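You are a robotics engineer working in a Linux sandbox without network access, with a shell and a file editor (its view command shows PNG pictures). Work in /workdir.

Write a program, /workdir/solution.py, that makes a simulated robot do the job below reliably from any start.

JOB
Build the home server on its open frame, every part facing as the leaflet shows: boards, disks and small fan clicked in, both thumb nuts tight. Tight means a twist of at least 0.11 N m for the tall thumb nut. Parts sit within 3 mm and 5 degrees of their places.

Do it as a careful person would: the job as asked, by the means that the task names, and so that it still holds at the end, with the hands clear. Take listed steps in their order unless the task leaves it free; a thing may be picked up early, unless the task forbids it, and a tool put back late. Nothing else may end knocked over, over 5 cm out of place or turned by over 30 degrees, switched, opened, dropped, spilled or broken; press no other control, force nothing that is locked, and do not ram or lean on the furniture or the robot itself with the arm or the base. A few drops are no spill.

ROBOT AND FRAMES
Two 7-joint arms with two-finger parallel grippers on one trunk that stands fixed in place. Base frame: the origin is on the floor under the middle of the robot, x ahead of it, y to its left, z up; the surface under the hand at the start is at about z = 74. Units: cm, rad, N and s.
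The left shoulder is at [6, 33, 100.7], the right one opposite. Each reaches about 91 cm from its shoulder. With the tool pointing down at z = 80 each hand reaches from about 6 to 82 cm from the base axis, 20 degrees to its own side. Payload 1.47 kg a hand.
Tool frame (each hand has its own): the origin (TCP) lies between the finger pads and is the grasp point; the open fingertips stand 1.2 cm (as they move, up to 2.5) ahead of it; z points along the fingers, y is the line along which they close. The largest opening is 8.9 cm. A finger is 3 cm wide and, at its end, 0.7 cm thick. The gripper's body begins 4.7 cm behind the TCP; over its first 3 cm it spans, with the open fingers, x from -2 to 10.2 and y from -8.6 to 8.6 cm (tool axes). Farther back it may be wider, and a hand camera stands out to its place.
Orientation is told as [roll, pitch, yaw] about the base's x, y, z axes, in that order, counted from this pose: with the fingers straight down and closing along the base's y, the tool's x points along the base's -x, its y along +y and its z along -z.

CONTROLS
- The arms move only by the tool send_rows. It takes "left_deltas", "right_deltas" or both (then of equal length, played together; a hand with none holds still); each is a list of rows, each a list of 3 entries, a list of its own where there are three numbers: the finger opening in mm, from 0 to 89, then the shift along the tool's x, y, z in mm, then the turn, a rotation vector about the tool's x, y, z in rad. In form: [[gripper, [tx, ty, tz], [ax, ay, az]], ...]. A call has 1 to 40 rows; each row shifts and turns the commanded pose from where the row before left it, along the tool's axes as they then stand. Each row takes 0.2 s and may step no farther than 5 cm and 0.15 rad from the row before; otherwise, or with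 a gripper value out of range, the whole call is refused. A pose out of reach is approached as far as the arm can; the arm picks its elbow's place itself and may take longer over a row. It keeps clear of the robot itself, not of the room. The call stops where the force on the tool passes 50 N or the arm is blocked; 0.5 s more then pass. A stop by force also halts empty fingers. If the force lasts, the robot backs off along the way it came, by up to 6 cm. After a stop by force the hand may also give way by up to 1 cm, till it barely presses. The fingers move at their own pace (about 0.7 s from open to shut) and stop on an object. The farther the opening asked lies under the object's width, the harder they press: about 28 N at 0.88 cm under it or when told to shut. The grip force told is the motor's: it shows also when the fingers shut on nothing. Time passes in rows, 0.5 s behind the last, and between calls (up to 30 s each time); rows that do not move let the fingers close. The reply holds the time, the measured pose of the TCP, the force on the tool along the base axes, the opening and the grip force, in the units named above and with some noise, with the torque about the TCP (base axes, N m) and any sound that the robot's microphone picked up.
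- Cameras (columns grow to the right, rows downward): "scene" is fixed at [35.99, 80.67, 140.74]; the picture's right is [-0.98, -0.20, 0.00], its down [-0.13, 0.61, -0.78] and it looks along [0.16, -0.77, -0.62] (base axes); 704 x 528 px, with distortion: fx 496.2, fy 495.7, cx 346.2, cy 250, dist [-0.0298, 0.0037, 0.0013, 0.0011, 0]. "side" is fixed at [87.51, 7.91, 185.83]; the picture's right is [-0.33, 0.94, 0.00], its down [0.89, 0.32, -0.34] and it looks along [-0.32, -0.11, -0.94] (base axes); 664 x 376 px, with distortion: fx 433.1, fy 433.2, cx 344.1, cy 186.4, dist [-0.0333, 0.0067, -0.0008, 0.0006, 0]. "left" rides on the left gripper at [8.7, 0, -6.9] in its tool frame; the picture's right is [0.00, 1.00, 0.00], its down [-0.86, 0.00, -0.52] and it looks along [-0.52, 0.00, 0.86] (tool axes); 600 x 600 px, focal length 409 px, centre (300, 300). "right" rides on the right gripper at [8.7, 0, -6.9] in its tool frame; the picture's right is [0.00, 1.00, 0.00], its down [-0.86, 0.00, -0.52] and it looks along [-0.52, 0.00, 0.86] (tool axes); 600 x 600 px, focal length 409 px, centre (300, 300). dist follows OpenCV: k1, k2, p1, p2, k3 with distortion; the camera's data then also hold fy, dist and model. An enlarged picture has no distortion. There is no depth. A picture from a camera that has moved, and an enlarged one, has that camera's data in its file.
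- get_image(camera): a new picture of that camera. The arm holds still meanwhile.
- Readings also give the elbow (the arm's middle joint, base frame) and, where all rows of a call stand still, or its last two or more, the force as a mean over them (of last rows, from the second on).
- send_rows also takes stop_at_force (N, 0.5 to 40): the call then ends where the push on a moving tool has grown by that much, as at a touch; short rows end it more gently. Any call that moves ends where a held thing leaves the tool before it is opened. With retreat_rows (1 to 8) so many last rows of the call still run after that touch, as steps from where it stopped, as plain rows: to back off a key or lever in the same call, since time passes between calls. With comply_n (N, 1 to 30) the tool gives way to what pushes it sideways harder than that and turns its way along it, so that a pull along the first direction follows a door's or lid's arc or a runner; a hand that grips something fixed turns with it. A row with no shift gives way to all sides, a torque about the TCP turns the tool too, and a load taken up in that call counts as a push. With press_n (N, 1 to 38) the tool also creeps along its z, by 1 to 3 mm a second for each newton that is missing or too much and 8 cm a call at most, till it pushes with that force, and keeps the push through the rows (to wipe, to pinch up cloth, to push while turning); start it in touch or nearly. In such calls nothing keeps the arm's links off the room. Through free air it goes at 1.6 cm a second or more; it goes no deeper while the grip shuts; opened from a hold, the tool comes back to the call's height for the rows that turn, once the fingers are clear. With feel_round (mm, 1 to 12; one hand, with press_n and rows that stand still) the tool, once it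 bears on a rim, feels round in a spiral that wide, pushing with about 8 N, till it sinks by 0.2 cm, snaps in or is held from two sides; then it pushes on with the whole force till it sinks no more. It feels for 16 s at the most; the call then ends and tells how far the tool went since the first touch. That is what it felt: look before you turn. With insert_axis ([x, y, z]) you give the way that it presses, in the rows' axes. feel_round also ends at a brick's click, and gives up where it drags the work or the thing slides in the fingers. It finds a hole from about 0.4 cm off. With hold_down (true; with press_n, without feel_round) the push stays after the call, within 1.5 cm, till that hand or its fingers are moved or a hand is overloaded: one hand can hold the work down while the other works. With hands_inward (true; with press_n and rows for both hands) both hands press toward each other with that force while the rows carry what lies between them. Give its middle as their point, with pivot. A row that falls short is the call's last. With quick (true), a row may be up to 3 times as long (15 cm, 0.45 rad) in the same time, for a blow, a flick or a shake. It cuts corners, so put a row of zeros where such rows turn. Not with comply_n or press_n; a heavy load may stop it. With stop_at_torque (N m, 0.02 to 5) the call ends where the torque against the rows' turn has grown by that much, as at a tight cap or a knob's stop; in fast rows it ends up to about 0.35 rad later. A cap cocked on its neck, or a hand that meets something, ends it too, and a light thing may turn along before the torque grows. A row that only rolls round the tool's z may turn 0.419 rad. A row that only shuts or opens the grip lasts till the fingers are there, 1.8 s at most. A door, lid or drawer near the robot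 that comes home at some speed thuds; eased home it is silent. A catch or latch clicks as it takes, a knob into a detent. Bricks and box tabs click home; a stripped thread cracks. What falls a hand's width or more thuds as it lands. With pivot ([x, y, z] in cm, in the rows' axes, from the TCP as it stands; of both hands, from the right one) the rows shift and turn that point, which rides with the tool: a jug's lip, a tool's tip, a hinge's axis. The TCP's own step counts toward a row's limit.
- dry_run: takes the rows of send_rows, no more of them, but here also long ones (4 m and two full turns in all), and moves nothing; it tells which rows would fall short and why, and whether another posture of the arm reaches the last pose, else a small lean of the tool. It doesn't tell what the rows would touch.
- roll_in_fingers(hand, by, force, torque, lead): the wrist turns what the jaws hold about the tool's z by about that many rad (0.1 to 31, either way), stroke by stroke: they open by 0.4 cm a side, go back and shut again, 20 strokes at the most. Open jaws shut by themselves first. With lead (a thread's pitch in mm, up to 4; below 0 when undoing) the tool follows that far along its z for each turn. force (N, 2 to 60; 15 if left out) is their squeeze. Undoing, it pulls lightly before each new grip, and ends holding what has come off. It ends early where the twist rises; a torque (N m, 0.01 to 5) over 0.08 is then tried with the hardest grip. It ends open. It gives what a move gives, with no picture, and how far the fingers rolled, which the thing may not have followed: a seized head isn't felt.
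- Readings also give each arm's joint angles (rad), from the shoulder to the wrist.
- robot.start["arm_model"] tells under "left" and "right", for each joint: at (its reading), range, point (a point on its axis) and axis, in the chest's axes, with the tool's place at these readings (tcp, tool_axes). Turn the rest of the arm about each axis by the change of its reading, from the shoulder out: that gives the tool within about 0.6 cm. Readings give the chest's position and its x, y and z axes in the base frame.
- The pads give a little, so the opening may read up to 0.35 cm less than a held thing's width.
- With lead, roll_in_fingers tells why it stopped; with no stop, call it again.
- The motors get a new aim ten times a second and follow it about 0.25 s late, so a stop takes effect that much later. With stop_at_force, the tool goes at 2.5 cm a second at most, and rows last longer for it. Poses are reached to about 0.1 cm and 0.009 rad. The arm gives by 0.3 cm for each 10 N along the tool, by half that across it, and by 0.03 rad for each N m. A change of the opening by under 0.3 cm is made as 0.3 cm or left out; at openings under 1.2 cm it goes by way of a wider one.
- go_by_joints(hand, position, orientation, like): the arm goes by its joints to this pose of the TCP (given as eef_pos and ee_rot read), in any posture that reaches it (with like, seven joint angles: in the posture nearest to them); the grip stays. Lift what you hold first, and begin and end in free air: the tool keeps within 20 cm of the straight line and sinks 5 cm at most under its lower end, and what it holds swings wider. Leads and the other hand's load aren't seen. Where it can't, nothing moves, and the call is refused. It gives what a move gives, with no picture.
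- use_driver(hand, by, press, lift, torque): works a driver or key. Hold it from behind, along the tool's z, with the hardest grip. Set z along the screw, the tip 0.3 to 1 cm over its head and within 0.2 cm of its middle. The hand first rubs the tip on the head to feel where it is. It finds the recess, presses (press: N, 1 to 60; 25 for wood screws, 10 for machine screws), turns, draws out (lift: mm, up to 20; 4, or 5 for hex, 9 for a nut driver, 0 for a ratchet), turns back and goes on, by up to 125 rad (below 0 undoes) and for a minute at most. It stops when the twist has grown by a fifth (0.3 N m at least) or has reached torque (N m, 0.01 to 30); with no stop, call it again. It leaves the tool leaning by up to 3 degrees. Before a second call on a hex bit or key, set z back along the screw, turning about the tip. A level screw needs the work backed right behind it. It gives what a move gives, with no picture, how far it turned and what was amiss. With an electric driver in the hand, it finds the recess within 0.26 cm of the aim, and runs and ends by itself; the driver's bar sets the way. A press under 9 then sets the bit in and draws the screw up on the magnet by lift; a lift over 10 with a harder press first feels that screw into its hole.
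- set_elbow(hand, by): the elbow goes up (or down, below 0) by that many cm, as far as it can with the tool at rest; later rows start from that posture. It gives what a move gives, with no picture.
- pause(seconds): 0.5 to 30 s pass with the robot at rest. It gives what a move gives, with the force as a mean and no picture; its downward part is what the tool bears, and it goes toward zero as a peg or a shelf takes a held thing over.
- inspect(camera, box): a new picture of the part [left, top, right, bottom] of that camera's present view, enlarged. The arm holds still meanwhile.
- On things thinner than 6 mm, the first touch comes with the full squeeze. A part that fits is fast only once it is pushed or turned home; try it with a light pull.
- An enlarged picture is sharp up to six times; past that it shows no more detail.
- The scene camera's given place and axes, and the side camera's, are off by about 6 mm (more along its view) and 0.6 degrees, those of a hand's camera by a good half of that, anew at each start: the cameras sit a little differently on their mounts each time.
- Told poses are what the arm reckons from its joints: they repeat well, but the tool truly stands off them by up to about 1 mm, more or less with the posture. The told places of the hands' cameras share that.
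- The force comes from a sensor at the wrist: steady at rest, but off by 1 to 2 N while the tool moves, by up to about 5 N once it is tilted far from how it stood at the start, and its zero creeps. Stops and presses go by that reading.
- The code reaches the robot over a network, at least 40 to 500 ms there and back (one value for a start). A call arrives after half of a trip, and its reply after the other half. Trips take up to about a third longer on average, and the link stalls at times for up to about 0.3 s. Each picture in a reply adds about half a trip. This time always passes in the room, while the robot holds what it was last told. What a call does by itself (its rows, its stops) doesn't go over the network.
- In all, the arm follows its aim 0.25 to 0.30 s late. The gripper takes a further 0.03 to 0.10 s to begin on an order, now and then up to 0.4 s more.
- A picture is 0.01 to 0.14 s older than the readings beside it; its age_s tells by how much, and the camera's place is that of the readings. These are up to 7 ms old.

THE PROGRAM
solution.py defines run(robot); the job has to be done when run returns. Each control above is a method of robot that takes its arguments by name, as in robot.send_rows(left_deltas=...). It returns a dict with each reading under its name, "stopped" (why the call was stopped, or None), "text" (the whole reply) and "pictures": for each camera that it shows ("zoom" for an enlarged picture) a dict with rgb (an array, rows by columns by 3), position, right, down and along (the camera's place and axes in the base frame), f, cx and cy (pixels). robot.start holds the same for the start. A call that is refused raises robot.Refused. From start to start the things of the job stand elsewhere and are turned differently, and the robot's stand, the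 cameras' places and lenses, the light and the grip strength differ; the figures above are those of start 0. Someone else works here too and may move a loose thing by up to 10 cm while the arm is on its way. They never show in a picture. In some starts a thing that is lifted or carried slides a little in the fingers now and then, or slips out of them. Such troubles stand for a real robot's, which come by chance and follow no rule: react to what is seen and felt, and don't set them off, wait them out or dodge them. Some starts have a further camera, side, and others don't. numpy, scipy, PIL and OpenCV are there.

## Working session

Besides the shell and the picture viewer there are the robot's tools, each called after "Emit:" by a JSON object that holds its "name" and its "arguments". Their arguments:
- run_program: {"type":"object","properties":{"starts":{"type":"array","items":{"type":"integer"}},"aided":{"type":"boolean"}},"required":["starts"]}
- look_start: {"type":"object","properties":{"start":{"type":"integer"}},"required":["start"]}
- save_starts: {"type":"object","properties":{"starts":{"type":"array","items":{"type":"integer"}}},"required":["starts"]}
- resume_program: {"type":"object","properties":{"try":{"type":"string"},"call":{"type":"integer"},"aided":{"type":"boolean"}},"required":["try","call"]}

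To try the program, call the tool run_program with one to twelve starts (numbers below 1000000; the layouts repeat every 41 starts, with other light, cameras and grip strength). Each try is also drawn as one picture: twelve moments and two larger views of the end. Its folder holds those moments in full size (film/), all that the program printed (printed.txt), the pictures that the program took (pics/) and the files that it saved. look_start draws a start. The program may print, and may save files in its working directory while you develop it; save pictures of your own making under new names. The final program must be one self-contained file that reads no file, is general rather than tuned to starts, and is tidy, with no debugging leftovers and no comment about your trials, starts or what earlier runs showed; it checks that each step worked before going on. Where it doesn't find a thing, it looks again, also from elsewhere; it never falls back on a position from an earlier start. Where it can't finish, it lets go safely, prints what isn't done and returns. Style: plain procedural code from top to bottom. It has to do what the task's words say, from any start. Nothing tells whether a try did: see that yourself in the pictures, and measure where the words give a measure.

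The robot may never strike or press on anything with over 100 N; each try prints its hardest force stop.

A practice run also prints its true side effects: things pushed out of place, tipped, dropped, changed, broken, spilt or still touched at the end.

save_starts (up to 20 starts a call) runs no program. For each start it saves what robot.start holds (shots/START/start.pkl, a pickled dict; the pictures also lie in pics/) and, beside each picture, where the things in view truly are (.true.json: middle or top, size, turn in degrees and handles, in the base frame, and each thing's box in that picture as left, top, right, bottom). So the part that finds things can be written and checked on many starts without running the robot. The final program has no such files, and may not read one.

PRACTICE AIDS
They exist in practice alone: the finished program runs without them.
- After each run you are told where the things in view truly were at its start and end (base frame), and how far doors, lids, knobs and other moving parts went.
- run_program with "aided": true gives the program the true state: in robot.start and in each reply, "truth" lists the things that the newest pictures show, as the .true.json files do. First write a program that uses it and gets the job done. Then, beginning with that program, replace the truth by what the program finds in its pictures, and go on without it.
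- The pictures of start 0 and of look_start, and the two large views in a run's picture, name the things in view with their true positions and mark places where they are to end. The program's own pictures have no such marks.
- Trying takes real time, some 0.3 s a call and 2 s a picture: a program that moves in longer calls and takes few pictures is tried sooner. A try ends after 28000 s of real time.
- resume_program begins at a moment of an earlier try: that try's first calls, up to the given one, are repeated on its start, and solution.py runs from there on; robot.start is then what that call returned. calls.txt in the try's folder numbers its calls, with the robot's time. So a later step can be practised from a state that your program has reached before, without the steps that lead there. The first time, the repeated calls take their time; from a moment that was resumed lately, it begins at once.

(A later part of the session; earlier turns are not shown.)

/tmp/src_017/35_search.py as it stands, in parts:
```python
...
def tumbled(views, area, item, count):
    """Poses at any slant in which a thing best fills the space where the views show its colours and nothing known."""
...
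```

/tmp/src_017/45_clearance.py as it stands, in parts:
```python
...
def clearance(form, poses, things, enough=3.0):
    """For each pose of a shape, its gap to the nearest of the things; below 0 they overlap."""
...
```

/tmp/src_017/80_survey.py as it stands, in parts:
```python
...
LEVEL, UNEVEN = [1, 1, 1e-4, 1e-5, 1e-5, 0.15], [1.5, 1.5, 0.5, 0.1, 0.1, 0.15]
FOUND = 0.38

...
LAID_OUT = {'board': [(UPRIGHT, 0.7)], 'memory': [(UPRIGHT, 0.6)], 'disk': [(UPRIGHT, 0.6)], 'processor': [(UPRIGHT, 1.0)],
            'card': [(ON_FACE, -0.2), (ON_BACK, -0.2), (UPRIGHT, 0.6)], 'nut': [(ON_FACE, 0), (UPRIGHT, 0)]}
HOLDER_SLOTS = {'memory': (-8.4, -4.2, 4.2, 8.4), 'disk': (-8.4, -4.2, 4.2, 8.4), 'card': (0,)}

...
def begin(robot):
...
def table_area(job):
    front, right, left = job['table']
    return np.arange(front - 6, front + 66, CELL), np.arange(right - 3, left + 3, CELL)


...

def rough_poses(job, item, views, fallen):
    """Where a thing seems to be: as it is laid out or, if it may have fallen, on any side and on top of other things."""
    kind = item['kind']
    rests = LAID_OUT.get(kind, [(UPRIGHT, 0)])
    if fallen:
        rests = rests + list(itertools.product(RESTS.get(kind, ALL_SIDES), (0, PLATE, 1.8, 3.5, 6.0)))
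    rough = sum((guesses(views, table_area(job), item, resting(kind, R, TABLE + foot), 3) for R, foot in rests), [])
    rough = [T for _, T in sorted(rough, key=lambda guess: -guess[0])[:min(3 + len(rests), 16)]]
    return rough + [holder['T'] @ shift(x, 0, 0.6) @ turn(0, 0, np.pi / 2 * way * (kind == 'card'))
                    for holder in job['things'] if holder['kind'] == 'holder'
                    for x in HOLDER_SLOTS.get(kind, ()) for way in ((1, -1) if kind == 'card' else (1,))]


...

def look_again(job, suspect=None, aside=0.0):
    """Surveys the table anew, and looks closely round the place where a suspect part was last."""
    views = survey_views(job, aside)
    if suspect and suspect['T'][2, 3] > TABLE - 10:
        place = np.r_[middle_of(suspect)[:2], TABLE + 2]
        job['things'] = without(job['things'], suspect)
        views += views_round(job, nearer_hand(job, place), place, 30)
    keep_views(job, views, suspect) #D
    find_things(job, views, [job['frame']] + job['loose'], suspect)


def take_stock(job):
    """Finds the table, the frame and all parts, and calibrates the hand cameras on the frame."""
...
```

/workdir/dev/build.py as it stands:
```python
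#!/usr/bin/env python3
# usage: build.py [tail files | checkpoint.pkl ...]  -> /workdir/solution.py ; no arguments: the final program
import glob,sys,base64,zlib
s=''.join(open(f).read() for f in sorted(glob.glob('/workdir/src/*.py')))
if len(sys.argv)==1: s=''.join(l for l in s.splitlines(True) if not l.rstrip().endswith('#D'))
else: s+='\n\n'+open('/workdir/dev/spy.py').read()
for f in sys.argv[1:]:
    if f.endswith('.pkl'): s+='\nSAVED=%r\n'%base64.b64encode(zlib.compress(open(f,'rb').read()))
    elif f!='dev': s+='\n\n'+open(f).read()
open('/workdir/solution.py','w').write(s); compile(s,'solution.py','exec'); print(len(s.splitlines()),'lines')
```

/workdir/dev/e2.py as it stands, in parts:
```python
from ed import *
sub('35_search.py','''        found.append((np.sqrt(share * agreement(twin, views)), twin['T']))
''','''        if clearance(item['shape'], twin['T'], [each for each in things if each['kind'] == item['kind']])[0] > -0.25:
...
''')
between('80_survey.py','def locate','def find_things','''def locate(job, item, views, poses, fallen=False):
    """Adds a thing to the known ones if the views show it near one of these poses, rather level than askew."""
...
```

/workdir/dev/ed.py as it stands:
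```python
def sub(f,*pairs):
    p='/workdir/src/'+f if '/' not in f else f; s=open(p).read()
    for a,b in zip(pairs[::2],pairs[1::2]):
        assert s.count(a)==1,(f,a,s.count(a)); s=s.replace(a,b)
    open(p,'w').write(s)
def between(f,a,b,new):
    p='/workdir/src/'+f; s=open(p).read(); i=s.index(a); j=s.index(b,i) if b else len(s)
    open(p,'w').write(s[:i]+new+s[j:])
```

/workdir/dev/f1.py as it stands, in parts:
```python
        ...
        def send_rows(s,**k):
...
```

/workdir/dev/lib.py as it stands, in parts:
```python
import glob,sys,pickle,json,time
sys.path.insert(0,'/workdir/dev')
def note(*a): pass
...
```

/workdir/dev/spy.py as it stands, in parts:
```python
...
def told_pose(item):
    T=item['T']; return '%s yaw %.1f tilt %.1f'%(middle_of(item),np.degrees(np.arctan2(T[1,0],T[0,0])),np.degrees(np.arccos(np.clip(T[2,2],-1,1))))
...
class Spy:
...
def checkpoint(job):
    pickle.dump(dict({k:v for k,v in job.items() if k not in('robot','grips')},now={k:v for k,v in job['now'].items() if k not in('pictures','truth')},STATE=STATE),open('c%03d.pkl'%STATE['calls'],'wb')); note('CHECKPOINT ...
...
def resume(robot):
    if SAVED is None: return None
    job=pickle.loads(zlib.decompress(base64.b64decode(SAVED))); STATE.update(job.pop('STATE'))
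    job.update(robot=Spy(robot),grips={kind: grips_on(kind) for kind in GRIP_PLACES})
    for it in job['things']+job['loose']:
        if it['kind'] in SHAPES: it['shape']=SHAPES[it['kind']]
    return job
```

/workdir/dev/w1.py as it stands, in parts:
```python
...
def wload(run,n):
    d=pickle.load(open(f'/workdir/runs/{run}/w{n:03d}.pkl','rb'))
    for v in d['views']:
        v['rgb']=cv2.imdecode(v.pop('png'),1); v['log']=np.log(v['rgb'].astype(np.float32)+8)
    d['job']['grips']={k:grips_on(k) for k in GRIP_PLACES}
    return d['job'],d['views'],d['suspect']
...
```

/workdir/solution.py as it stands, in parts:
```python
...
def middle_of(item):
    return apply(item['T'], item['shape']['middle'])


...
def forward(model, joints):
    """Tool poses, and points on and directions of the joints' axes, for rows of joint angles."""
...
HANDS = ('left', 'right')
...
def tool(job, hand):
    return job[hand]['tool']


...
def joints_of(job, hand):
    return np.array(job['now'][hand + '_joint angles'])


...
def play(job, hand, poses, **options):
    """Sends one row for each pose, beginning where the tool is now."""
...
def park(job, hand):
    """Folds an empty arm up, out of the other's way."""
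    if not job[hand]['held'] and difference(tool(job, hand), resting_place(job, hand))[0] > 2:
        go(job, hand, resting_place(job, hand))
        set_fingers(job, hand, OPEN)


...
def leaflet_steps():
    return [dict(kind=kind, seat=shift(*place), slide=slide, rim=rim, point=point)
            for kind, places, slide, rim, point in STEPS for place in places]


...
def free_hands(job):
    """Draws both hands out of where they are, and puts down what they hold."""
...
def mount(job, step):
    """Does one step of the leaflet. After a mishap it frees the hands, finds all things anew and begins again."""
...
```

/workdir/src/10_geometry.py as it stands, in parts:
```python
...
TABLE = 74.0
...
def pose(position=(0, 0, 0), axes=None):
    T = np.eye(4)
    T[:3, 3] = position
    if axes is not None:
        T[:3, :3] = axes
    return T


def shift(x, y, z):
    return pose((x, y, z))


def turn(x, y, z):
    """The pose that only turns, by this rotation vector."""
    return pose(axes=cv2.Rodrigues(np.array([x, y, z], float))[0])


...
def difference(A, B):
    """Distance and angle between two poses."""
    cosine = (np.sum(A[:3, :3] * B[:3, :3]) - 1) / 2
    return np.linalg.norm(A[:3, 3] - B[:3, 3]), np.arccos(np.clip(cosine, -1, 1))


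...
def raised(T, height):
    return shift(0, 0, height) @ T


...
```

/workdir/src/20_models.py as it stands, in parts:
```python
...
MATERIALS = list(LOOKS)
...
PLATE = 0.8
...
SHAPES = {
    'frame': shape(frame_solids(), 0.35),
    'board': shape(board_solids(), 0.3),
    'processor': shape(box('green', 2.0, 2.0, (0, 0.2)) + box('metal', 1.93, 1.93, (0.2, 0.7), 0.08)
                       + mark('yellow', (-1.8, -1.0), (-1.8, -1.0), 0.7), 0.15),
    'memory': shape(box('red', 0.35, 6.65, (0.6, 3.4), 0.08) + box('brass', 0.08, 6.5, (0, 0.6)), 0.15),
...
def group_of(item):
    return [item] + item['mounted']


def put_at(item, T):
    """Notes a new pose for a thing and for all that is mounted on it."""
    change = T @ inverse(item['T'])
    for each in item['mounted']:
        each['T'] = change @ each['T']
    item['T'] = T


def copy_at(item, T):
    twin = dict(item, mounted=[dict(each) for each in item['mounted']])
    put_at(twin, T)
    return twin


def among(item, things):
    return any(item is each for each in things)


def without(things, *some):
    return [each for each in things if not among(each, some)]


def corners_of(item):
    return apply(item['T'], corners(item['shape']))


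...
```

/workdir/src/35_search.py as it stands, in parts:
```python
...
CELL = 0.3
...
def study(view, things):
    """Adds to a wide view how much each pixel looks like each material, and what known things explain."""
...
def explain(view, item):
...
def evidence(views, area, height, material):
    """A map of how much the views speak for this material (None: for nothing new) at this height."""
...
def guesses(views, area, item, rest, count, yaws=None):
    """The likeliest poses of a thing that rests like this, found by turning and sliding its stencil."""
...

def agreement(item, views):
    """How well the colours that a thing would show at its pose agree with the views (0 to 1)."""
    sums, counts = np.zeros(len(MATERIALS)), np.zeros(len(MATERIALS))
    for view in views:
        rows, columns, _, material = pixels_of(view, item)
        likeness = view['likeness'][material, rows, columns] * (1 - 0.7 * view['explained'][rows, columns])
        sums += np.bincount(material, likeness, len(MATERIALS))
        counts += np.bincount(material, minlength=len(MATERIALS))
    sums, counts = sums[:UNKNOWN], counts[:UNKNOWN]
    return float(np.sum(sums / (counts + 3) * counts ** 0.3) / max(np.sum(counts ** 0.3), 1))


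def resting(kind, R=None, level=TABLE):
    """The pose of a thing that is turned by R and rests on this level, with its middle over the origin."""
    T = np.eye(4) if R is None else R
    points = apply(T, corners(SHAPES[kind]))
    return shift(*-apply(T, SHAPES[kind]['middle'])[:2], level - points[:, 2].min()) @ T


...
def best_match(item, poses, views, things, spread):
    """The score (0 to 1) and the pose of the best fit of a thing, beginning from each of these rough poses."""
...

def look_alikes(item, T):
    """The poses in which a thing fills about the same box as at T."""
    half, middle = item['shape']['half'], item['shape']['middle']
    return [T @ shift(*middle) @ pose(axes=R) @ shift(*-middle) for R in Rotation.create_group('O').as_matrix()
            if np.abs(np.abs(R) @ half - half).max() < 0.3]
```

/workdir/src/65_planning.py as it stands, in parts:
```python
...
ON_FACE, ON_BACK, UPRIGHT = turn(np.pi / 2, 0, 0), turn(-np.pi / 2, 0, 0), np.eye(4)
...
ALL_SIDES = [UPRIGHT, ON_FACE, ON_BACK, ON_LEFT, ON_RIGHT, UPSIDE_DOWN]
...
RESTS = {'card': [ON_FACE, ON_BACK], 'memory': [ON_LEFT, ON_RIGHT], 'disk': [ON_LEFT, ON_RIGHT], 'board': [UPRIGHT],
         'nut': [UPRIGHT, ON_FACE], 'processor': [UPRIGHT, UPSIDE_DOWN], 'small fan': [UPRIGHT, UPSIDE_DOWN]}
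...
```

```bash
cd /workdir; cat > /tmp/e.py <<'EOF'
import sys; sys.path.insert(0,'/workdir/dev')
from ed import *
sub('35_search.py','''def agreement(item''','''def tumbled(views, area, item, things):
    """Poses at any slant, as low as the known things allow, where the views show something strange among them."""
    strange = [dict(view, likeness=1 - view['likeness'][[0, MATERIALS.index('pink')]].max(0, keepdims=True)) for view in views]
    odds = np.max([cv2.GaussianBlur(evidence(strange, area, TABLE + height, 0), (0, 0), 3) for height in range(1, 10)], 0)
    near, found = np.zeros(odds.shape, np.uint8), []
    for each in things:
        cells = (corners_of(each)[:, 1::-1] - [area[1][0], area[0][0]]) / CELL
        cv2.fillConvexPoly(near, cv2.convexHull(np.int32(cells)), int(each['kind'] != 'leaflet'))
    odds = (odds - 0.6 * cv2.GaussianBlur(odds, (0, 0), 12)) * cv2.dilate(near, np.ones((13, 13)))
    for _ in range(5):
        row, column = np.unravel_index(odds.argmax(), odds.shape)
        odds[max(row - 8, 0):row + 9, max(column - 8, 0):column + 9] = 0
        note('   strange', area[0][row].round(1), area[1][column].round(1)) #D
        for R in Rotation.random(20).as_matrix():
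            lowest = shift(area[0][row], area[1][column], 0) @ resting(item['kind'], pose(axes=R))
            poses = [raised(lowest, height) for height in np.arange(0, 10, 0.5)]
            found.append(poses[np.argmax(clearance(item['shape'], poses, things) > -0.5)])
    return found


def agreement(item''',
'''def look_alikes(item, T):
    """The poses in which a thing fills about the same box as at T."""
    half, middle = item['shape']['half'], item['shape']['middle']
    return [T @ shift(*middle) @ pose(axes=R) @ shift(*-middle) for R in Rotation.create_group('O').as_matrix()
            if np.abs(np.abs(R) @ half - half).max() < 0.3]
''','''def look_alikes(item, T):
    """The poses in which a thing fills about the same box as at T."""
    half, middle = item['shape']['half'], item['shape']['middle']
    return [T @ shift(*middle) @ pose(axes=R) @ shift(*-middle) for R in Rotation.create_group('O').as_matrix()
            if np.abs(np.abs(R) @ half - half).max() < 0.3]
''')
between('80_survey.py','def rough_poses','def look_again','''def rough_poses(job, item, views, rests):
    """Where a thing seems to be, if it rests in one of these ways (turn and height of its foot) or in the holder."""
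    kind, (rows, columns) = item['kind'], table_area(job)
    rough = sum((guesses(views, (rows[12:], columns), item, resting(kind, R, TABLE + foot), 3) for R, foot in rests), [])
    rough = [T for _, T in sorted(rough, key=lambda guess: -guess[0])[:min(3 + len(rests), 24)]]
    return rough + [holder['T'] @ shift(x, 0, 0.6) @ turn(0, 0, np.pi / 2 * way * (kind == 'card'))
                    for holder in job['things'] if holder['kind'] == 'holder'
                    for x in HOLDER_SLOTS.get(kind, ()) for way in ((1, -1) if kind == 'card' else (1,))]


def accept(job, item, views, score, T):
    """Adds a thing to the known ones if the views show it well enough at this pose."""
    note('found' if score > FOUND else 'MISSED', item['kind'], round(score, 2), told_pose(copy_at(item, T)), item['uneven']) #D
    if score > FOUND:
        put_at(item, T)
        job['things'] += group_of(item)
        for view in views:
            explain(view, item)


def locate(job, item, views, poses):
    accept(job, item, views, *best_match(item, poses, views, job['things'], UNEVEN if item['uneven'] else LEVEL))


def locate_fallen(job, item, views):
    """Searches for a part that may lie on any side, on top of other things or leaning on them."""
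    kind, things, before = item['kind'], job['things'], item['T']
    rests = LAID_OUT.get(kind, []) + list(itertools.product(RESTS.get(kind, ALL_SIDES), (0, PLATE, 1.8, 3.5, 6.0)))
    slants = itertools.product([turn(0, 0.7, 0), turn(0, 2.4, 0)] if kind in THIN else [], (PLATE, 3.0))
    poses = [before] * int(clearance(item['shape'], before, things + job['bounds'][:1])[0] < 0.2)
    poses += rough_poses(job, item, views, rests + list(slants))
    level = best_match(item, [T for T in poses if np.abs(T[2, :3]).max() > 0.999], views, things, LEVEL)
    askew = best_match(item, poses, views, things, UNEVEN)
    if max(level[0], askew[0]) < SURE:
        askew = best_match(item, [askew[1]] + tumbled(views, table_area(job), item, things), views, things, UNEVEN)
    item['uneven'] = kind in ('board', 'card') or askew[0] > level[0] + 0.06
    alike = [best_match(item, [T], views, things, UNEVEN if item['uneven'] else LEVEL)
             for T in look_alikes(item, (askew if item['uneven'] else level)[1])]
    note('   level %.2f askew %.2f' % (level[0], askew[0]), np.round([each[0] for each in alike], 2)) #D
    accept(job, item, views, *max(alike, key=lambda each: each[0] - np.dot(difference(each[1], before), (0.003, 0.015))))


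def find_things(job, views, items, suspect=None):
    """Finds these things anew: where they were, else anywhere on the table, else wherever they may have fallen.
    Those that were known and do not show this time are still kept clear of."""
    known = [item for item in without(items, suspect) if among(item, job['things'])]
    job['things'] = without(job['things'], *sum(map(group_of, items), []))
    for view in views:
        study(view, job['things'])
    job['bare'] = evidence(views, table_area(job), TABLE, 0) > 0.3
    for item in known:
        locate(job, item, views, [item['T']])
    for item in without(items, suspect, *job['things']):
        locate(job, item, views, rough_poses(job, item, views, LAID_OUT.get(item['kind'], [(UPRIGHT, 0)])))
    job['things'] += sum(map(group_of, without(known, *job['things'])), [])
    if suspect:
        locate_fallen(job, suspect, views)


''')
sub('80_survey.py','FOUND = 0.38','FOUND, SURE = 0.38, 0.65',"HOLDER_SLOTS =","THIN = ('memory', 'disk')\nHOLDER_SLOTS =")
EOF
python3 /tmp/e.py; cat > dev/w4.py <<'EOF'
# re-runs the search on saved recovery views: w4.py run:n ...
from w1 import *
import lib
def note(*a):
    if a[0] not in('found',) or a[1]==K: print('  ',*a)
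lib.note=note
def fresh(job,s):
    for it in job['things']+job['loose']+[s]:
        if it and it['kind'] in SHAPES: it['shape']=SHAPES[it['kind']]
if __name__=='__main__':
  for a in sys.argv[1:]:
    run,n=a.split(':'); job,views,s=wload(run,int(n)); fresh(job,s); K=s['kind'] if s else None; t0=time.time(); print(a,K)
    find_things(job,views,[job['frame']]+job['loose'],s); print('   t',round(time.time()-t0))
EOF
cd dev; (python3 w4.py 014_start10:129 017_start4:428 > /tmp/o1 &  python3 w4.py 017_start10:510 017_start10:643 >/tmp/o2; wait); cat /tmp/o1 /tmp/o2
```

```text
014_start10:129 processor
      strange 87.4 -15.3
      strange 44.2 44.1
      strange 65.5 14.1
      strange 45.4 -20.1
      strange 45.4 39.3
      level 0.25 askew 0.40 [0.26 0.27 0.52 0.43 0.43 0.42 0.26 0.26]
   found processor 0.52 [65.59  13.144 77.868] yaw -62.3 tilt 61.8 True
   t 38
017_start4:428 disk
   found disk 0.63 [ 50.194 -21.594  78.1  ] yaw 88.9 tilt 0.0 False
      level 0.42 askew 0.69 [0.54 0.54 0.69 0.69]
   found disk 0.69 [68.668  3.016 76.525] yaw 49.2 tilt 65.1 True
   t 34
017_start10:510 disk
      level 0.80 askew 0.82 [0.61 0.61 0.8  0.8 ]
   found disk 0.8 [ 68.9   -24.75   74.351] yaw 99.4 tilt 90.0 False
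   t 36
017_start10:643 disk
      strange 86.8 -15.0
      strange 68.5 -1.8
      strange 65.8 -2.1
      strange 67.9 2.4
      strange 65.2 2.4
      level 0.41 askew 0.41 [0.43 0.43 0.41 0.41]
   found disk 0.41 [67.313 -1.632 78.313] yaw -85.4 tilt 0.3 False
   t 49
```

```bash
cd /workdir; sed -i "s/(0.003, 0.015)/(0.002, 0.008)/" src/80_survey.py; cat > dev/x3.py <<'EOF'
# practice harness: lets parts fall on purpose to exercise the recovery
ATTEMPTS=4
DROP=dict(when=None,skip=0)
_pick_up,_swing,_look_at_seat,_look_again,_keep_views,_hear=pick_up,swing,look_at_seat,look_again,keep_views,hear
TRUTH={}
def hear(job,reply):
    for t in reply.get('truth') or []:
        if isinstance(t,dict): TRUTH[(t['name'],tuple(np.round(t['centre'])))]=t
    return _hear(job,reply)
def look_again(job,*a):
    TRUTH.clear(); return _look_again(job,*a)
def keep_views(job,views,suspect):
    job['truth']=list(TRUTH.values()); _keep_views(job,views,suspect)
    if suspect:
        word={'board':'motherboard','small fan':'orange','large fan':'case fan'}.get(suspect['kind'],suspect['kind'])
        note('   TRUE',*[(t['centre'],t['yaw'],t['tilt']) for t in TRUTH.values() if word in t['name']])
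def drop(job,hand):
    note('DROP',DROP['when'],job[hand]['held']['kind'],middle_of(job[hand]['held'])); DROP['when']=None
    job['robot'].send_rows(**{hand+'_deltas':[[min(10*job[hand]['width']+15,89),[0,0,0],[0,0,0]]]*3})
    play(job,hand,[tool(job,hand)]*4)
def pick_up(job,hand,item,grip):
    _pick_up(job,hand,item,grip); DROP['skip']-=1
    if DROP['when']=='lift' and DROP['skip']<0: drop(job,hand)
def swing(job,hand,goal,like):
    if DROP['when']=='swing' and DROP['skip']<0 and job[hand]['held']:
        q=joints_of(job,hand); q=q+DROP['share']*(like-q)
        _swing(job,hand,forward(job[hand]['model'],q[None])[0][0],q); drop(job,hand)
    return _swing(job,hand,goal,like)
def look_at_seat(job,hand,seat):
    if DROP['when']: drop(job,hand)
    _look_at_seat(job,hand,seat)
NEEDS={'board':('processor','memory','cooler','nut','small fan','card'),'processor':('cooler','nut','small fan'),'cooler':('nut','small fan')}
def run(robot):
    job=resume(robot); failed=[]
    if job is None:
        job=begin(Spy(robot)); job['steps']=leaflet_steps(); take_stock(job)
        rng=np.random.default_rng(int(abs(job['frame']['T'][0,3])*1e4))
        for k in rng.choice(14,6,replace=False):
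            job['steps'][k]['drop']=dict(when=rng.choice(['lift','swing','seat'],p=[.4,.5,.1]),share=rng.uniform(.3,1),skip=int(job['steps'][k]['kind'] in('nut','card') and rng.random()<.5))
    while job['steps']:
        checkpoint(job); step=job['steps'].pop(0); DROP.update(step.get('drop',dict(when=None)))
        try:
            mount(job,step)
            if 'drop' in step: note('RECOVERED',step['kind'])
        except Trouble as e:
            note('FAILED',step['kind']); failed.append(step['kind'])
            try: free_hands(job)
            except Trouble as e: note('TROUBLE',e)
            job['loose']=without(job['loose'],max((each for each in job['loose'] if each['kind']==step['kind']),key=lambda each: among(each,job['things'])))
            job['steps']=[s for s in job['steps'] if s['kind'] not in NEEDS.get(step['kind'],())]
    for h in HANDS: park(job,h)
    print('failed:',failed)
EOF
python3 dev/build.py dev/x3.py; sed -i 's/print(.Mishap: %s.. % trouble)/pass/' solution.py; grep -n "Mishap" solution.py; timeout 500 python3 dev/f1.py 1 2>&1 | tail; ls -d /tmp/f[0-9]* | tail -1
```

```text
2033 lines
400 505 RECOVERED large fan
failed: []
/tmp/f6891
```

Emit:
{"name": "run_program", "arguments": {"starts": [0,1,2,6,9,11,14,15,17,19,21,22], "aided": true}}

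```text
start 0: the program ran to its end; ended at 1349 s after 590 calls; force stops 0; side effects: none; picture: runs/018_start0/film.png
truly, at the start (base frame, cm): open computer frame middle [60.1, -3.7, 75.7], turned -96.0 degrees; processor middle [44.5, 24.9, 75.3], turned -73.0 degrees; copper cooler middle [46.0, 41.1, 75.8], turned -18.0 degrees; large case fan middle [59.1, -41.2, 78.0], turned -99.0 degrees; large case fan middle [55.7, -30.5, 78.0], turned -93.0 degrees; power supply middle [78.6, -30.5, 78.1], turned -126.0 degrees; motherboard middle [62.9, 25.5, 77.0], turned -92.0 degrees; small orange fan middle [35.0, 34.8, 74.7], turned -29.0 degrees; tall thumb nut middle [36.3, 21.6, 74.8], turned -79.0 degrees; tall thumb nut middle [42.6, 2.4, 74.8], turned -57.0 degrees; red memory stick middle [44.7, -25.2, 76.3], turned -89.0 degrees; blue disk middle [44.9, -37.8, 78.1], turned -89.0 degrees; red memory stick middle [44.8, -29.4, 76.3], turned -89.0 degrees; blue disk middle [45.0, -42.0, 78.1], turned -89.0 degrees; network card middle [54.8, -55.8, 74.7], turned -150.0 degrees; slotted parts holder middle [44.9, -33.6, 75.2], turned -89.0 degrees
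truly, at the end (base frame, cm): open computer frame middle [60.1, -3.7, 75.7], turned -96.0 degrees; processor middle [60.7, 2.0, 76.5], turned -96.0 degrees; copper cooler middle [46.0, 41.1, 75.8], turned -18.0 degrees; large case fan middle [70.5, 5.2, 78.8], turned 84.0 degrees; large case fan middle [69.4, -4.7, 78.8], turned -96.0 degrees; power supply middle [56.1, -17.1, 78.9], turned -96.0 degrees; motherboard middle [58.5, 1.5, 77.3], turned -96.0 degrees; small orange fan middle [35.0, 34.8, 74.7], turned -29.0 degrees; tall thumb nut middle [36.3, 21.6, 74.8], turned -79.0 degrees; tall thumb nut middle [42.6, 2.4, 74.8], turned -57.0 degrees; red memory stick middle [59.1, -3.3, 77.6], turned 84.0 degrees; blue disk middle [56.6, -12.2, 78.3], turned 83.0 degrees; red memory stick middle [58.9, -5.7, 77.6], turned 84.0 degrees; blue disk middle [56.9, -9.4, 78.3], turned -96.0 degrees; network card middle [52.1, 3.8, 79.2], turned -97.0 degrees
failed: ['processor']

start 1: the program ran to its end; ended at 2170 s after 907 calls; force stops 0; side effects: none; picture: runs/018_start1/film.png
truly, at the start (base frame, cm): open computer frame middle [58.2, 9.2, 75.7], turned -92.0 degrees; processor middle [52.2, 34.0, 75.3], turned -97.0 degrees; copper cooler middle [52.0, 56.1, 75.8], turned 90.0 degrees; large case fan middle [60.2, -23.3, 78.0], turned -78.0 degrees; large case fan middle [73.5, -23.8, 78.0], turned -115.0 degrees; power supply middle [68.2, -13.3, 78.1], turned -95.0 degrees; motherboard middle [65.9, 39.7, 77.1], turned -80.0 degrees; small orange fan middle [41.9, 54.7, 74.7], turned -66.0 degrees; tall thumb nut middle [40.4, -7.0, 74.8], turned -150.0 degrees; tall thumb nut middle [42.4, 45.6, 74.8], turned -152.0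 degrees; red memory stick middle [46.4, -15.1, 76.3], turned -83.0 degrees; blue disk middle [47.8, -27.5, 78.1], turned -83.0 degrees; red memory stick middle [46.8, -19.2, 76.3], turned -83.0 degrees; blue disk middle [48.3, -31.7, 78.1], turned -83.0 degrees; network card middle [71.1, -39.3, 74.7], turned 137.0 degrees; slotted parts holder middle [47.3, -23.4, 75.2], turned -83.0 degrees
truly, at the end (base frame, cm): open computer frame middle [58.2, 9.2, 75.7], turned -92.0 degrees; processor middle [58.3, 15.0, 76.5], turned -92.0 degrees; copper cooler middle [58.3, 15.0, 78.6], turned 88.0 degrees; large case fan middle [67.5, 8.9, 78.8], turned 88.0 degrees; large case fan middle [67.8, 19.0, 78.8], turned 88.0 degrees; power supply middle [55.3, -4.5, 78.9], turned -92.0 degrees; motherboard middle [56.1, 14.3, 77.3], turned -92.0 degrees; small orange fan middle [58.3, 15.0, 80.7], turned -2.0 degrees; tall thumb nut middle [54.0, 15.1, 79.6], turned -101.0 degrees; tall thumb nut middle [62.6, 14.9, 79.6], turned -80.0 degrees; red memory stick middle [57.2, 9.6, 77.6], turned -92.0 degrees; blue disk middle [55.4, 0.5, 78.3], turned -92.0 degrees; red memory stick middle [57.1, 7.2, 77.6], turned -92.0 degrees; blue disk middle [55.5, 3.3, 78.3], turned -92.0 degrees; network card middle [49.6, 16.0, 79.2], turned -92.0 degrees
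failed: []

start 2: the program ran to its end; ended at 2201 s after 920 calls; force stops 0; side effects: none; picture: runs/018_start2/film.png
truly, at the start (base frame, cm): open computer frame middle [66.5, -5.0, 75.7], turned -90.0 degrees; processor middle [47.1, 14.1, 75.3], turned -86.0 degrees; copper cooler middle [48.6, 27.4, 75.8], turned -98.0 degrees; large case fan middle [70.3, -39.6, 78.0], turned -96.0 degrees; large case fan middle [80.8, -41.4, 78.0], turned -99.0 degrees; power supply middle [76.8, -31.2, 78.1], turned -90.0 degrees; motherboard middle [61.7, 42.5, 75.7], turned 100.0 degrees; small orange fan middle [46.3, 42.0, 74.7], turned 17.0 degrees; tall thumb nut middle [52.5, 19.6, 74.8], turned 148.0 degrees; tall thumb nut middle [48.2, -7.2, 74.8], turned -23.0 degrees; red memory stick middle [55.0, -25.7, 76.3], turned -84.0 degrees; blue disk middle [56.2, -38.2, 78.1], turned -84.0 degrees; red memory stick middle [55.4, -29.9, 76.3], turned -84.0 degrees; blue disk middle [56.7, -42.4, 78.1], turned -84.0 degrees; network card middle [72.0, -54.5, 74.7], turned 107.0 degrees; slotted parts holder middle [55.8, -34.0, 75.2], turned -84.0 degrees
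truly, at the end (base frame, cm): open computer frame middle [64.4, -4.5, 75.7], turned -91.0 degrees; processor middle [64.5, 1.3, 76.5], turned -91.0 degrees; copper cooler middle [64.4, 1.3, 78.6], turned -91.0 degrees; large case fan middle [73.7, -4.6, 78.8], turned -91.0 degrees; large case fan middle [73.9, 5.4, 78.8], turned -91.0 degrees; power supply middle [61.7, -18.2, 78.9], turned -91.0 degrees; motherboard middle [62.3, 0.5, 77.3], turned -91.0 degrees; small orange fan middle [64.4, 1.3, 80.7], turned -91.0 degrees; tall thumb nut middle [60.2, 1.4, 79.6], turned -30.0 degrees; tall thumb nut middle [68.8, 1.2, 79.6], turned -42.0 degrees; red memory stick middle [63.4, -4.2, 77.6], turned 89.0 degrees; blue disk middle [61.8, -10.5, 78.3], turned -91.0 degrees; red memory stick middle [63.4, -6.6, 77.6], turned 89.0 degrees; blue disk middle [61.8, -13.3, 78.3], turned -91.0 degrees; network card middle [55.7, 2.2, 79.2], turned -91.0 degrees
failed: []

start 6: the program ran to its end; ended at 2780 s after 1094 calls; force stops 0; side effects: none; picture: runs/018_start6/film.png
truly, at the start (base frame, cm): open computer frame middle [58.8, 11.0, 75.7], turned -89.0 degrees; processor middle [40.7, 26.3, 75.3], turned -124.0 degrees; copper cooler middle [42.6, 43.9, 75.8], turned -90.0 degrees; large case fan middle [55.4, -23.2, 78.0], turned -73.0 degrees; large case fan middle [76.9, -16.8, 78.0], turned -86.0 degrees; power supply middle [59.0, -12.0, 78.1], turned -100.0 degrees; motherboard middle [61.1, 54.0, 76.7], turned 125.0 degrees; small orange fan middle [41.2, 55.3, 74.7], turned -151.0 degrees; tall thumb nut middle [34.3, 36.6, 74.8], turned -179.0 degrees; tall thumb nut middle [44.1, 36.8, 74.8], turned -113.0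 degrees; red memory stick middle [40.9, -11.9, 76.3], turned -88.0 degrees; blue disk middle [41.4, -24.5, 78.1], turned -88.0 degrees; red memory stick middle [41.1, -16.1, 76.3], turned -88.0 degrees; blue disk middle [41.6, -28.7, 78.1], turned -88.0 degrees; network card middle [39.0, -38.1, 74.7], turned 173.0 degrees; slotted parts holder middle [41.2, -20.3, 75.2], turned -88.0 degrees
truly, at the end (base frame, cm): open computer frame middle [58.8, 11.0, 75.7], turned -89.0 degrees; processor middle [58.7, 16.8, 76.5], turned -89.0 degrees; copper cooler middle [58.8, 16.8, 78.6], turned 91.0 degrees; large case fan middle [68.2, 11.1, 78.8], turned 68.0 degrees; large case fan middle [68.0, 21.1, 78.8], turned 91.0 degrees; power supply middle [56.5, -2.8, 78.9], turned -89.0 degrees; motherboard middle [56.6, 16.0, 77.3], turned -89.0 degrees; small orange fan middle [58.8, 16.8, 80.7], turned -90.0 degrees; tall thumb nut middle [54.4, 16.8, 79.6], turned -104.0 degrees; tall thumb nut middle [63.0, 16.9, 79.6], turned -9.0 degrees; red memory stick middle [57.8, 11.3, 77.6], turned 91.0 degrees; blue disk middle [56.4, 5.0, 78.3], turned 91.0 degrees; red memory stick middle [57.9, 8.9, 77.6], turned 91.0 degrees; blue disk middle [56.5, 2.2, 78.3], turned -89.0 degrees; network card middle [49.9, 17.5, 79.2], turned -89.0 degrees; black foam pad middle [40.9, 26.8, 74.5], turned -118.0 degrees
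failed: []

start 9: the program ran to its end; ended at 2467 s after 1182 calls; force stops 0; side effects: none; picture: runs/018_start9/film.png
truly, at the start (base frame, cm): open computer frame middle [61.5, 5.0, 75.7], turned -90.0 degrees; processor middle [43.3, 31.6, 75.3], turned -113.0 degrees; copper cooler middle [41.2, 13.2, 75.8], turned -1.0 degrees; large case fan middle [61.0, -29.6, 78.0], turned -86.0 degrees; large case fan middle [80.1, -16.8, 78.0], turned -71.0 degrees; power supply middle [67.7, -21.3, 78.1], turned -90.0 degrees; motherboard middle [60.4, 43.0, 77.1], turned 89.0 degrees; small orange fan middle [44.9, 46.6, 74.7], turned -170.0 degrees; tall thumb nut middle [41.7, 3.1, 74.8], turned -29.0 degrees; tall thumb nut middle [64.1, 27.7, 74.8], turned 51.0 degrees; red memory stick middle [48.2, -15.6, 76.3], turned -91.0 degrees; blue disk middle [47.9, -28.2, 78.1], turned -91.0 degrees; red memory stick middle [48.1, -19.8, 76.3], turned -91.0 degrees; blue disk middle [47.8, -32.4, 78.1], turned -91.0 degrees; network card middle [71.9, -30.7, 74.7], turned 40.0 degrees; slotted parts holder middle [48.0, -24.0, 75.2], turned -91.0 degrees
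truly, at the end (base frame, cm): open computer frame middle [61.5, 5.0, 75.7], turned -90.0 degrees; processor middle [61.5, 10.8, 76.5], turned -90.0 degrees; copper cooler middle [61.5, 10.8, 78.6], turned -90.0 degrees; large case fan middle [70.8, 5.0, 78.8], turned -90.0 degrees; large case fan middle [70.8, 15.0, 78.8], turned -90.0 degrees; power supply middle [59.0, -8.8, 78.9], turned -90.0 degrees; motherboard middle [59.3, 10.0, 77.3], turned -90.0 degrees; small orange fan middle [61.5, 10.8, 80.7], turned 0.0 degrees; tall thumb nut middle [65.8, 10.8, 79.6], turned 151.0 degrees; tall thumb nut middle [64.1, 27.7, 74.8], turned 51.0 degrees; red memory stick middle [60.5, 5.3, 77.6], turned -90.0 degrees; blue disk middle [59.0, -1.0, 78.3], turned 90.0 degrees; red memory stick middle [60.5, 2.9, 77.6], turned 90.0 degrees; blue disk middle [59.0, -3.8, 78.3], turned -90.0 degrees; network card middle [52.7, 11.6, 79.2], turned -90.0 degrees; black foam pad middle [43.3, 31.6, 74.5], turned -114.0 degrees
failed: ['nut']

start 11: the program ran to its end; ended at 2206 s after 1013 calls; force stops 0; side effects: none; picture: runs/018_start11/film.png
truly, at the start (base frame, cm): open computer frame middle [53.0, 12.2, 75.7], turned -93.0 degrees; processor middle [34.3, 39.4, 75.3], turned -91.0 degrees; copper cooler middle [39.6, 46.3, 75.8], turned -83.0 degrees; large case fan middle [52.5, -17.3, 78.0], turned -114.0 degrees; large case fan middle [63.6, -22.9, 78.0], turned -106.0 degrees; power supply middle [77.2, -9.0, 78.1], turned -86.0 degrees; motherboard middle [38.8, 63.9, 75.7], turned 67.0 degrees; small orange fan middle [32.9, 28.2, 74.7], turned 168.0 degrees; tall thumb nut middle [34.9, 16.2, 74.8], turned 146.0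 degrees; tall thumb nut middle [46.1, 33.0, 74.8], turned 79.0 degrees; red memory stick middle [35.6, -10.2, 76.3], turned -82.0 degrees; blue disk middle [37.3, -22.7, 78.1], turned -82.0 degrees; red memory stick middle [36.2, -14.4, 76.3], turned -82.0 degrees; blue disk middle [37.9, -26.8, 78.1], turned -82.0 degrees; network card middle [34.8, 2.5, 74.7], turned -62.0 degrees; slotted parts holder middle [36.7, -18.5, 75.2], turned -82.0 degrees
truly, at the end (base frame, cm): open computer frame middle [53.0, 12.2, 75.7], turned -93.0 degrees; processor middle [53.4, 17.9, 76.5], turned -93.0 degrees; copper cooler middle [53.4, 18.0, 78.6], turned -94.0 degrees; large case fan middle [62.9, 21.6, 78.8], turned 87.0 degrees; large case fan middle [62.3, 11.6, 78.8], turned 87.0 degrees; power supply middle [49.7, -1.4, 78.9], turned -93.0 degrees; motherboard middle [51.1, 17.3, 77.3], turned -94.0 degrees; small orange fan middle [53.4, 18.0, 80.7], turned 177.0 degrees; tall thumb nut middle [49.0, 18.2, 80.0], turned -34.0 degrees; tall thumb nut middle [57.6, 17.7, 79.6], turned -96.0 degrees; red memory stick middle [52.0, 12.5, 77.6], turned -93.0 degrees; blue disk middle [50.1, 6.3, 78.3], turned 87.0 degrees; red memory stick middle [42.8, -5.9, 74.3], turned -91.0 degrees; blue disk middle [50.0, 3.5, 78.3], turned 87.0 degrees; network card middle [44.6, 19.3, 79.2], turned -93.0 degrees; black foam pad middle [34.3, 39.3, 74.5], turned -91.0 degrees
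failed: ['memory', 'nut']

start 14: the program ran to its end; ended at 2052 s after 945 calls; force stops 0; side effects: none; picture: runs/018_start14/film.png
truly, at the start (base frame, cm): open computer frame middle [68.2, 9.6, 75.7], turned -98.0 degrees; processor middle [47.9, 31.4, 75.3], turned -53.0 degrees; copper cooler middle [54.3, 44.2, 75.8], turned -5.0 degrees; large case fan middle [66.3, -23.2, 78.0], turned -87.0 degrees; large case fan middle [77.0, -26.1, 78.0], turned -66.0 degrees; power supply middle [75.0, -13.7, 78.1], turned 79.0 degrees; motherboard middle [71.6, 51.9, 76.7], turned 121.0 degrees; small orange fan middle [54.0, 59.1, 74.7], turned 16.0 degrees; tall thumb nut middle [50.6, -6.6, 74.8], turned 113.0 degrees; tall thumb nut middle [45.9, 15.0, 74.8], turned -130.0 degrees; red memory stick middle [52.7, -15.6, 76.3], turned -96.0 degrees; blue disk middle [51.3, -28.1, 78.1], turned -96.0 degrees; red memory stick middle [52.2, -19.8, 76.3], turned -96.0 degrees; blue disk middle [50.9, -32.3, 78.1], turned -96.0 degrees; network card middle [68.9, -37.1, 74.7], turned -103.0 degrees; slotted parts holder middle [51.8, -23.9, 75.2], turned -96.0 degrees
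truly, at the end (base frame, cm): open computer frame middle [68.2, 9.6, 75.7], turned -98.0 degrees; processor middle [69.0, 15.4, 76.5], turned -98.0 degrees; copper cooler middle [69.1, 15.4, 78.6], turned -98.0 degrees; large case fan middle [77.4, 8.4, 78.8], turned -121.0 degrees; large case fan middle [78.8, 18.3, 78.8], turned -98.0 degrees; power supply middle [63.9, -3.6, 78.9], turned -98.0 degrees; motherboard middle [66.7, 14.9, 77.3], turned -98.0 degrees; small orange fan middle [69.1, 15.4, 80.7], turned -98.0 degrees; tall thumb nut middle [73.3, 14.8, 79.6], turned 39.0 degrees; tall thumb nut middle [64.7, 16.0, 79.6], turned -109.0 degrees; red memory stick middle [67.3, 10.1, 77.6], turned -97.0 degrees; blue disk middle [64.9, 4.0, 78.3], turned 82.0 degrees; red memory stick middle [67.0, 7.7, 77.6], turned -97.0 degrees; blue disk middle [64.6, 1.3, 78.3], turned -98.0 degrees; network card middle [60.4, 17.3, 79.2], turned -98.0 degrees
failed: []

start 15: the program ran to its end; ended at 2516 s after 1005 calls; force stops 0; side effects: none; picture: runs/018_start15/film.png
truly, at the start (base frame, cm): open computer frame middle [56.2, 10.7, 75.7], turned -85.0 degrees; processor middle [39.4, 33.1, 75.3], turned -122.0 degrees; copper cooler middle [44.2, 43.2, 75.8], turned -101.0 degrees; large case fan middle [57.3, -19.0, 78.0], turned -68.0 degrees; large case fan middle [71.6, -22.5, 78.0], turned -98.0 degrees; power supply middle [84.2, -13.9, 78.1], turned -125.0 degrees; motherboard middle [51.8, 59.5, 76.6], turned -1.0 degrees; small orange fan middle [44.7, 52.1, 74.7], turned -111.0 degrees; tall thumb nut middle [34.5, 23.9, 74.8], turned 112.0 degrees; tall thumb nut middle [38.6, 2.4, 74.8], turned -106.0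 degrees; red memory stick middle [45.1, -18.8, 76.3], turned -93.0 degrees; blue disk middle [44.5, -31.3, 78.1], turned -93.0 degrees; red memory stick middle [44.9, -23.0, 76.3], turned -93.0 degrees; blue disk middle [44.3, -35.5, 78.1], turned -93.0 degrees; network card middle [69.8, -38.5, 74.7], turned 21.0 degrees; slotted parts holder middle [44.7, -27.1, 75.2], turned -93.0 degrees
truly, at the end (base frame, cm): open computer frame middle [56.2, 10.7, 75.7], turned -85.0 degrees; processor middle [55.7, 16.5, 76.5], turned -85.0 degrees; copper cooler middle [55.8, 16.4, 78.6], turned -85.0 degrees; large case fan middle [65.5, 11.5, 78.8], turned -108.0 degrees; large case fan middle [64.6, 21.4, 78.8], turned -85.0 degrees; power supply middle [54.8, -3.3, 78.9], turned -85.0 degrees; motherboard middle [53.6, 15.5, 77.3], turned -85.0 degrees; small orange fan middle [55.8, 16.4, 80.7], turned -86.0 degrees; tall thumb nut middle [60.0, 16.8, 79.6], turned -129.0 degrees; tall thumb nut middle [51.4, 16.1, 79.6], turned -62.0 degrees; red memory stick middle [55.2, 10.9, 77.6], turned 95.0 degrees; blue disk middle [54.2, 4.5, 78.3], turned 95.0 degrees; red memory stick middle [55.4, 8.5, 77.6], turned -85.0 degrees; blue disk middle [54.4, 1.7, 78.3], turned -85.0 degrees; network card middle [46.9, 16.5, 79.2], turned -85.0 degrees; black foam pad middle [39.5, 33.2, 74.5], turned -124.0 degrees
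failed: []

start 17: the program ran to its end; ended at 1874 s after 836 calls; force stops 0; side effects: none; picture: runs/018_start17/film.png
truly, at the start (base frame, cm): open computer frame middle [58.0, -3.5, 75.7], turned -85.0 degrees; processor middle [41.4, 18.3, 75.3], turned -81.0 degrees; copper cooler middle [42.2, 32.6, 75.8], turned -16.0 degrees; large case fan middle [59.1, -43.9, 78.0], turned -84.0 degrees; large case fan middle [78.9, -28.9, 78.0], turned -73.0 degrees; power supply middle [64.1, -29.6, 78.1], turned -90.0 degrees; motherboard middle [61.5, 42.1, 76.5], turned 112.0 degrees; small orange fan middle [39.2, 10.2, 74.7], turned -92.0 degrees; tall thumb nut middle [38.8, -15.6, 74.8], turned -90.0 degrees; tall thumb nut middle [39.6, -0.3, 74.8], turned -6.0 degrees; red memory stick middle [42.7, -27.4, 76.3], turned -86.0 degrees; blue disk middle [43.6, -39.9, 78.1], turned -86.0 degrees; red memory stick middle [43.0, -31.6, 76.3], turned -86.0 degrees; blue disk middle [43.9, -44.1, 78.1], turned -86.0 degrees; network card middle [41.9, -52.7, 74.7], turned 144.0 degrees; slotted parts holder middle [43.3, -35.8, 75.2], turned -86.0 degrees
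truly, at the end (base frame, cm): open computer frame middle [58.0, -3.5, 75.7], turned -85.0 degrees; processor middle [57.5, 2.3, 76.5], turned -175.0 degrees; copper cooler middle [57.6, 2.2, 78.6], turned 95.0 degrees; large case fan middle [67.3, -2.7, 78.8], turned -85.0 degrees; large case fan middle [66.4, 7.2, 78.8], turned 95.0 degrees; power supply middle [56.8, -17.5, 78.9], turned -85.0 degrees; motherboard middle [55.4, 1.3, 77.3], turned -85.0 degrees; small orange fan middle [57.6, 2.2, 80.7], turned 95.0 degrees; tall thumb nut middle [53.2, 1.9, 79.6], turned -95.0 degrees; tall thumb nut middle [61.8, 2.6, 79.6], turned -95.0 degrees; red memory stick middle [57.0, -3.3, 77.6], turned -85.0 degrees; blue disk middle [56.0, -9.7, 78.3], turned -85.0 degrees; red memory stick middle [57.2, -5.7, 77.6], turned 95.0 degrees; blue disk middle [56.3, -12.5, 78.3], turned -85.0 degrees; network card middle [48.6, 2.3, 79.2], turned -85.0 degrees; slotted parts holder middle [43.2, -35.7, 75.2], turned -86.0 degrees
failed: []

start 19: the program ran to its end; ended at 2054 s after 988 calls; force stops 0; side effects: pc nut1 on the floor; picture: runs/018_start19/film.png
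truly, at the start (base frame, cm): open computer frame middle [61.5, 10.0, 75.7], turned -90.0 degrees; processor middle [40.1, 28.7, 75.3], turned -86.0 degrees; copper cooler middle [45.5, 44.7, 75.8], turned 144.0 degrees; large case fan middle [76.0, -15.0, 78.0], turned -73.0 degrees; large case fan middle [80.5, -25.2, 78.0], turned -123.0 degrees; power supply middle [66.2, -40.1, 78.1], turned 66.0 degrees; motherboard middle [65.4, 51.4, 76.8], turned -21.0 degrees; small orange fan middle [45.1, 57.3, 74.7], turned -38.0 degrees; tall thumb nut middle [75.5, 27.8, 74.8], turned -7.0 degrees; tall thumb nut middle [77.2, 3.2, 74.8], turned 109.0 degrees; red memory stick middle [48.0, -14.7, 76.3], turned -89.0 degrees; blue disk middle [48.3, -27.3, 78.1], turned -89.0 degrees; red memory stick middle [48.1, -18.9, 76.3], turned -89.0 degrees; blue disk middle [48.3, -31.5, 78.1], turned -89.0 degrees; network card middle [42.7, 2.5, 74.7], turned -45.0 degrees; slotted parts holder middle [48.2, -23.1, 75.2], turned -89.0 degrees
truly, at the end (base frame, cm): open computer frame middle [61.5, 10.0, 75.7], turned -90.0 degrees; processor middle [61.5, 15.8, 76.5], turned -90.0 degrees; copper cooler middle [61.6, 15.7, 78.6], turned -90.0 degrees; large case fan middle [70.8, 20.0, 78.8], turned -90.0 degrees; large case fan middle [70.8, 10.0, 78.8], turned -90.0 degrees; power supply middle [59.0, -3.8, 78.9], turned -90.0 degrees; motherboard middle [59.3, 15.0, 77.3], turned -90.0 degrees; small orange fan middle [61.6, 15.7, 80.7], turned 180.0 degrees; tall thumb nut middle [75.5, 27.8, 74.8], turned -7.0 degrees; tall thumb nut middle [10.4, 32.1, 0.8], turned -161.0 degrees; red memory stick middle [60.5, 10.3, 77.6], turned 90.0 degrees; blue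 disk middle [59.0, 4.0, 78.3], turned 90.0 degrees; red memory stick middle [60.5, 7.9, 77.6], turned 90.0 degrees; blue disk middle [59.0, 1.2, 78.3], turned 90.0 degrees; network card middle [52.7, 16.6, 79.2], turned -90.0 degrees; black foam pad middle [40.1, 28.6, 74.5], turned -86.0 degrees
failed: ['nut', 'nut']

start 21: the program ran to its end; ended at 1829 s after 817 calls; force stops 0; side effects: none; picture: runs/018_start21/film.png
truly, at the start (base frame, cm): open computer frame middle [54.5, 6.9, 75.7], turned -94.0 degrees; processor middle [32.3, 26.5, 75.3], turned -77.0 degrees; copper cooler middle [32.9, 36.7, 75.8], turned 39.0 degrees; large case fan middle [52.3, -31.8, 78.0], turned -120.0 degrees; large case fan middle [63.4, -30.0, 78.0], turned -115.0 degrees; power supply middle [65.0, -20.0, 78.1], turned -81.0 degrees; motherboard middle [55.0, 48.4, 76.5], turned 97.0 degrees; small orange fan middle [32.2, 54.5, 74.7], turned -163.0 degrees; tall thumb nut middle [33.8, -7.1, 74.8], turned 177.0 degrees; tall thumb nut middle [34.0, 47.5, 74.8], turned 127.0 degrees; red memory stick middle [38.0, -17.8, 76.3], turned -88.0 degrees; blue disk middle [38.4, -30.3, 78.1], turned -88.0 degrees; red memory stick middle [38.2, -22.0, 76.3], turned -88.0 degrees; blue disk middle [38.5, -34.5, 78.1], turned -88.0 degrees; network card middle [41.7, -43.5, 74.7], turned 50.0 degrees; slotted parts holder middle [38.3, -26.1, 75.2], turned -88.0 degrees
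truly, at the end (base frame, cm): open computer frame middle [54.5, 6.9, 75.7], turned -94.0 degrees; processor middle [50.9, 15.6, 76.9], turned 63.0 degrees; copper cooler middle [32.9, 36.7, 75.8], turned 39.0 degrees; large case fan middle [63.8, 6.3, 78.8], turned -93.0 degrees; large case fan middle [69.3, 11.3, 77.7], turned -94.0 degrees; power supply middle [51.2, -6.7, 78.9], turned -93.0 degrees; motherboard middle [52.6, 12.0, 77.3], turned -94.0 degrees; small orange fan middle [32.2, 54.5, 74.7], turned -163.0 degrees; tall thumb nut middle [33.8, -7.1, 74.8], turned 177.0 degrees; tall thumb nut middle [34.0, 47.5, 74.8], turned 127.0 degrees; red memory stick middle [53.5, 7.2, 77.6], turned 86.0 degrees; blue disk middle [51.7, 1.0, 78.3], turned 86.0 degrees; red memory stick middle [53.4, 4.8, 77.6], turned -94.0 degrees; blue disk middle [51.5, -1.8, 78.3], turned -94.0 degrees; network card middle [46.1, 14.0, 79.2], turned -93.0 degrees; black foam pad middle [32.3, 26.5, 74.5], turned -77.0 degrees
failed: ['processor', 'large fan']

start 22: the program ran to its end; ended at 2459 s after 1147 calls; force stops 0; side effects: none; picture: runs/018_start22/film.png
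truly, at the start (base frame, cm): open computer frame middle [52.5, 16.0, 75.7], turned 177.0 degrees; processor middle [47.4, 34.3, 75.3], turned -76.0 degrees; copper cooler middle [41.5, 46.7, 75.8], turned -122.0 degrees; large case fan middle [59.5, -22.5, 78.0], turned -90.0 degrees; large case fan middle [74.3, -18.1, 78.0], turned -74.0 degrees; power supply middle [81.8, 3.4, 78.1], turned 142.0 degrees; motherboard middle [53.0, 66.4, 76.5], turned -50.0 degrees; small orange fan middle [46.1, 60.8, 74.7], turned -104.0 degrees; tall thumb nut middle [45.3, -2.6, 74.8], turned 22.0 degrees; tall thumb nut middle [37.5, 37.6, 74.8], turned -177.0 degrees; red memory stick middle [47.1, -11.7, 76.3], turned -111.0 degrees; blue disk middle [42.5, -23.4, 78.1], turned -111.0 degrees; red memory stick middle [45.6, -15.6, 76.3], turned -111.0 degrees; blue disk middle [41.0, -27.3, 78.1], turned -111.0 degrees; network card middle [65.7, -6.5, 74.7], turned -109.0 degrees; slotted parts holder middle [44.1, -19.5, 75.2], turned -111.0 degrees
truly, at the end (base frame, cm): open computer frame middle [52.5, 16.0, 75.7], turned 177.0 degrees; processor middle [58.3, 15.8, 76.5], turned 177.0 degrees; copper cooler middle [58.3, 15.8, 78.6], turned -3.0 degrees; large case fan middle [52.0, 6.7, 78.8], turned -3.0 degrees; large case fan middle [62.0, 6.3, 78.8], turned -3.0 degrees; power supply middle [38.7, 19.3, 78.9], turned 177.0 degrees; motherboard middle [57.6, 18.0, 77.3], turned 177.0 degrees; small orange fan middle [58.3, 15.8, 80.7], turned -3.0 degrees; tall thumb nut middle [58.5, 20.1, 79.6], turned 169.0 degrees; tall thumb nut middle [58.0, 11.5, 79.6], turned 58.0 degrees; red memory stick middle [52.8, 17.0, 77.6], turned -3.0 degrees; blue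 disk middle [46.6, 18.8, 78.3], turned 178.0 degrees; red memory stick middle [50.4, 17.2, 77.6], turned -3.0 degrees; blue disk middle [43.8, 19.0, 78.3], turned 177.0 degrees; network card middle [56.2, 33.5, 78.6], turned -91.0 degrees
failed: ['card']
```

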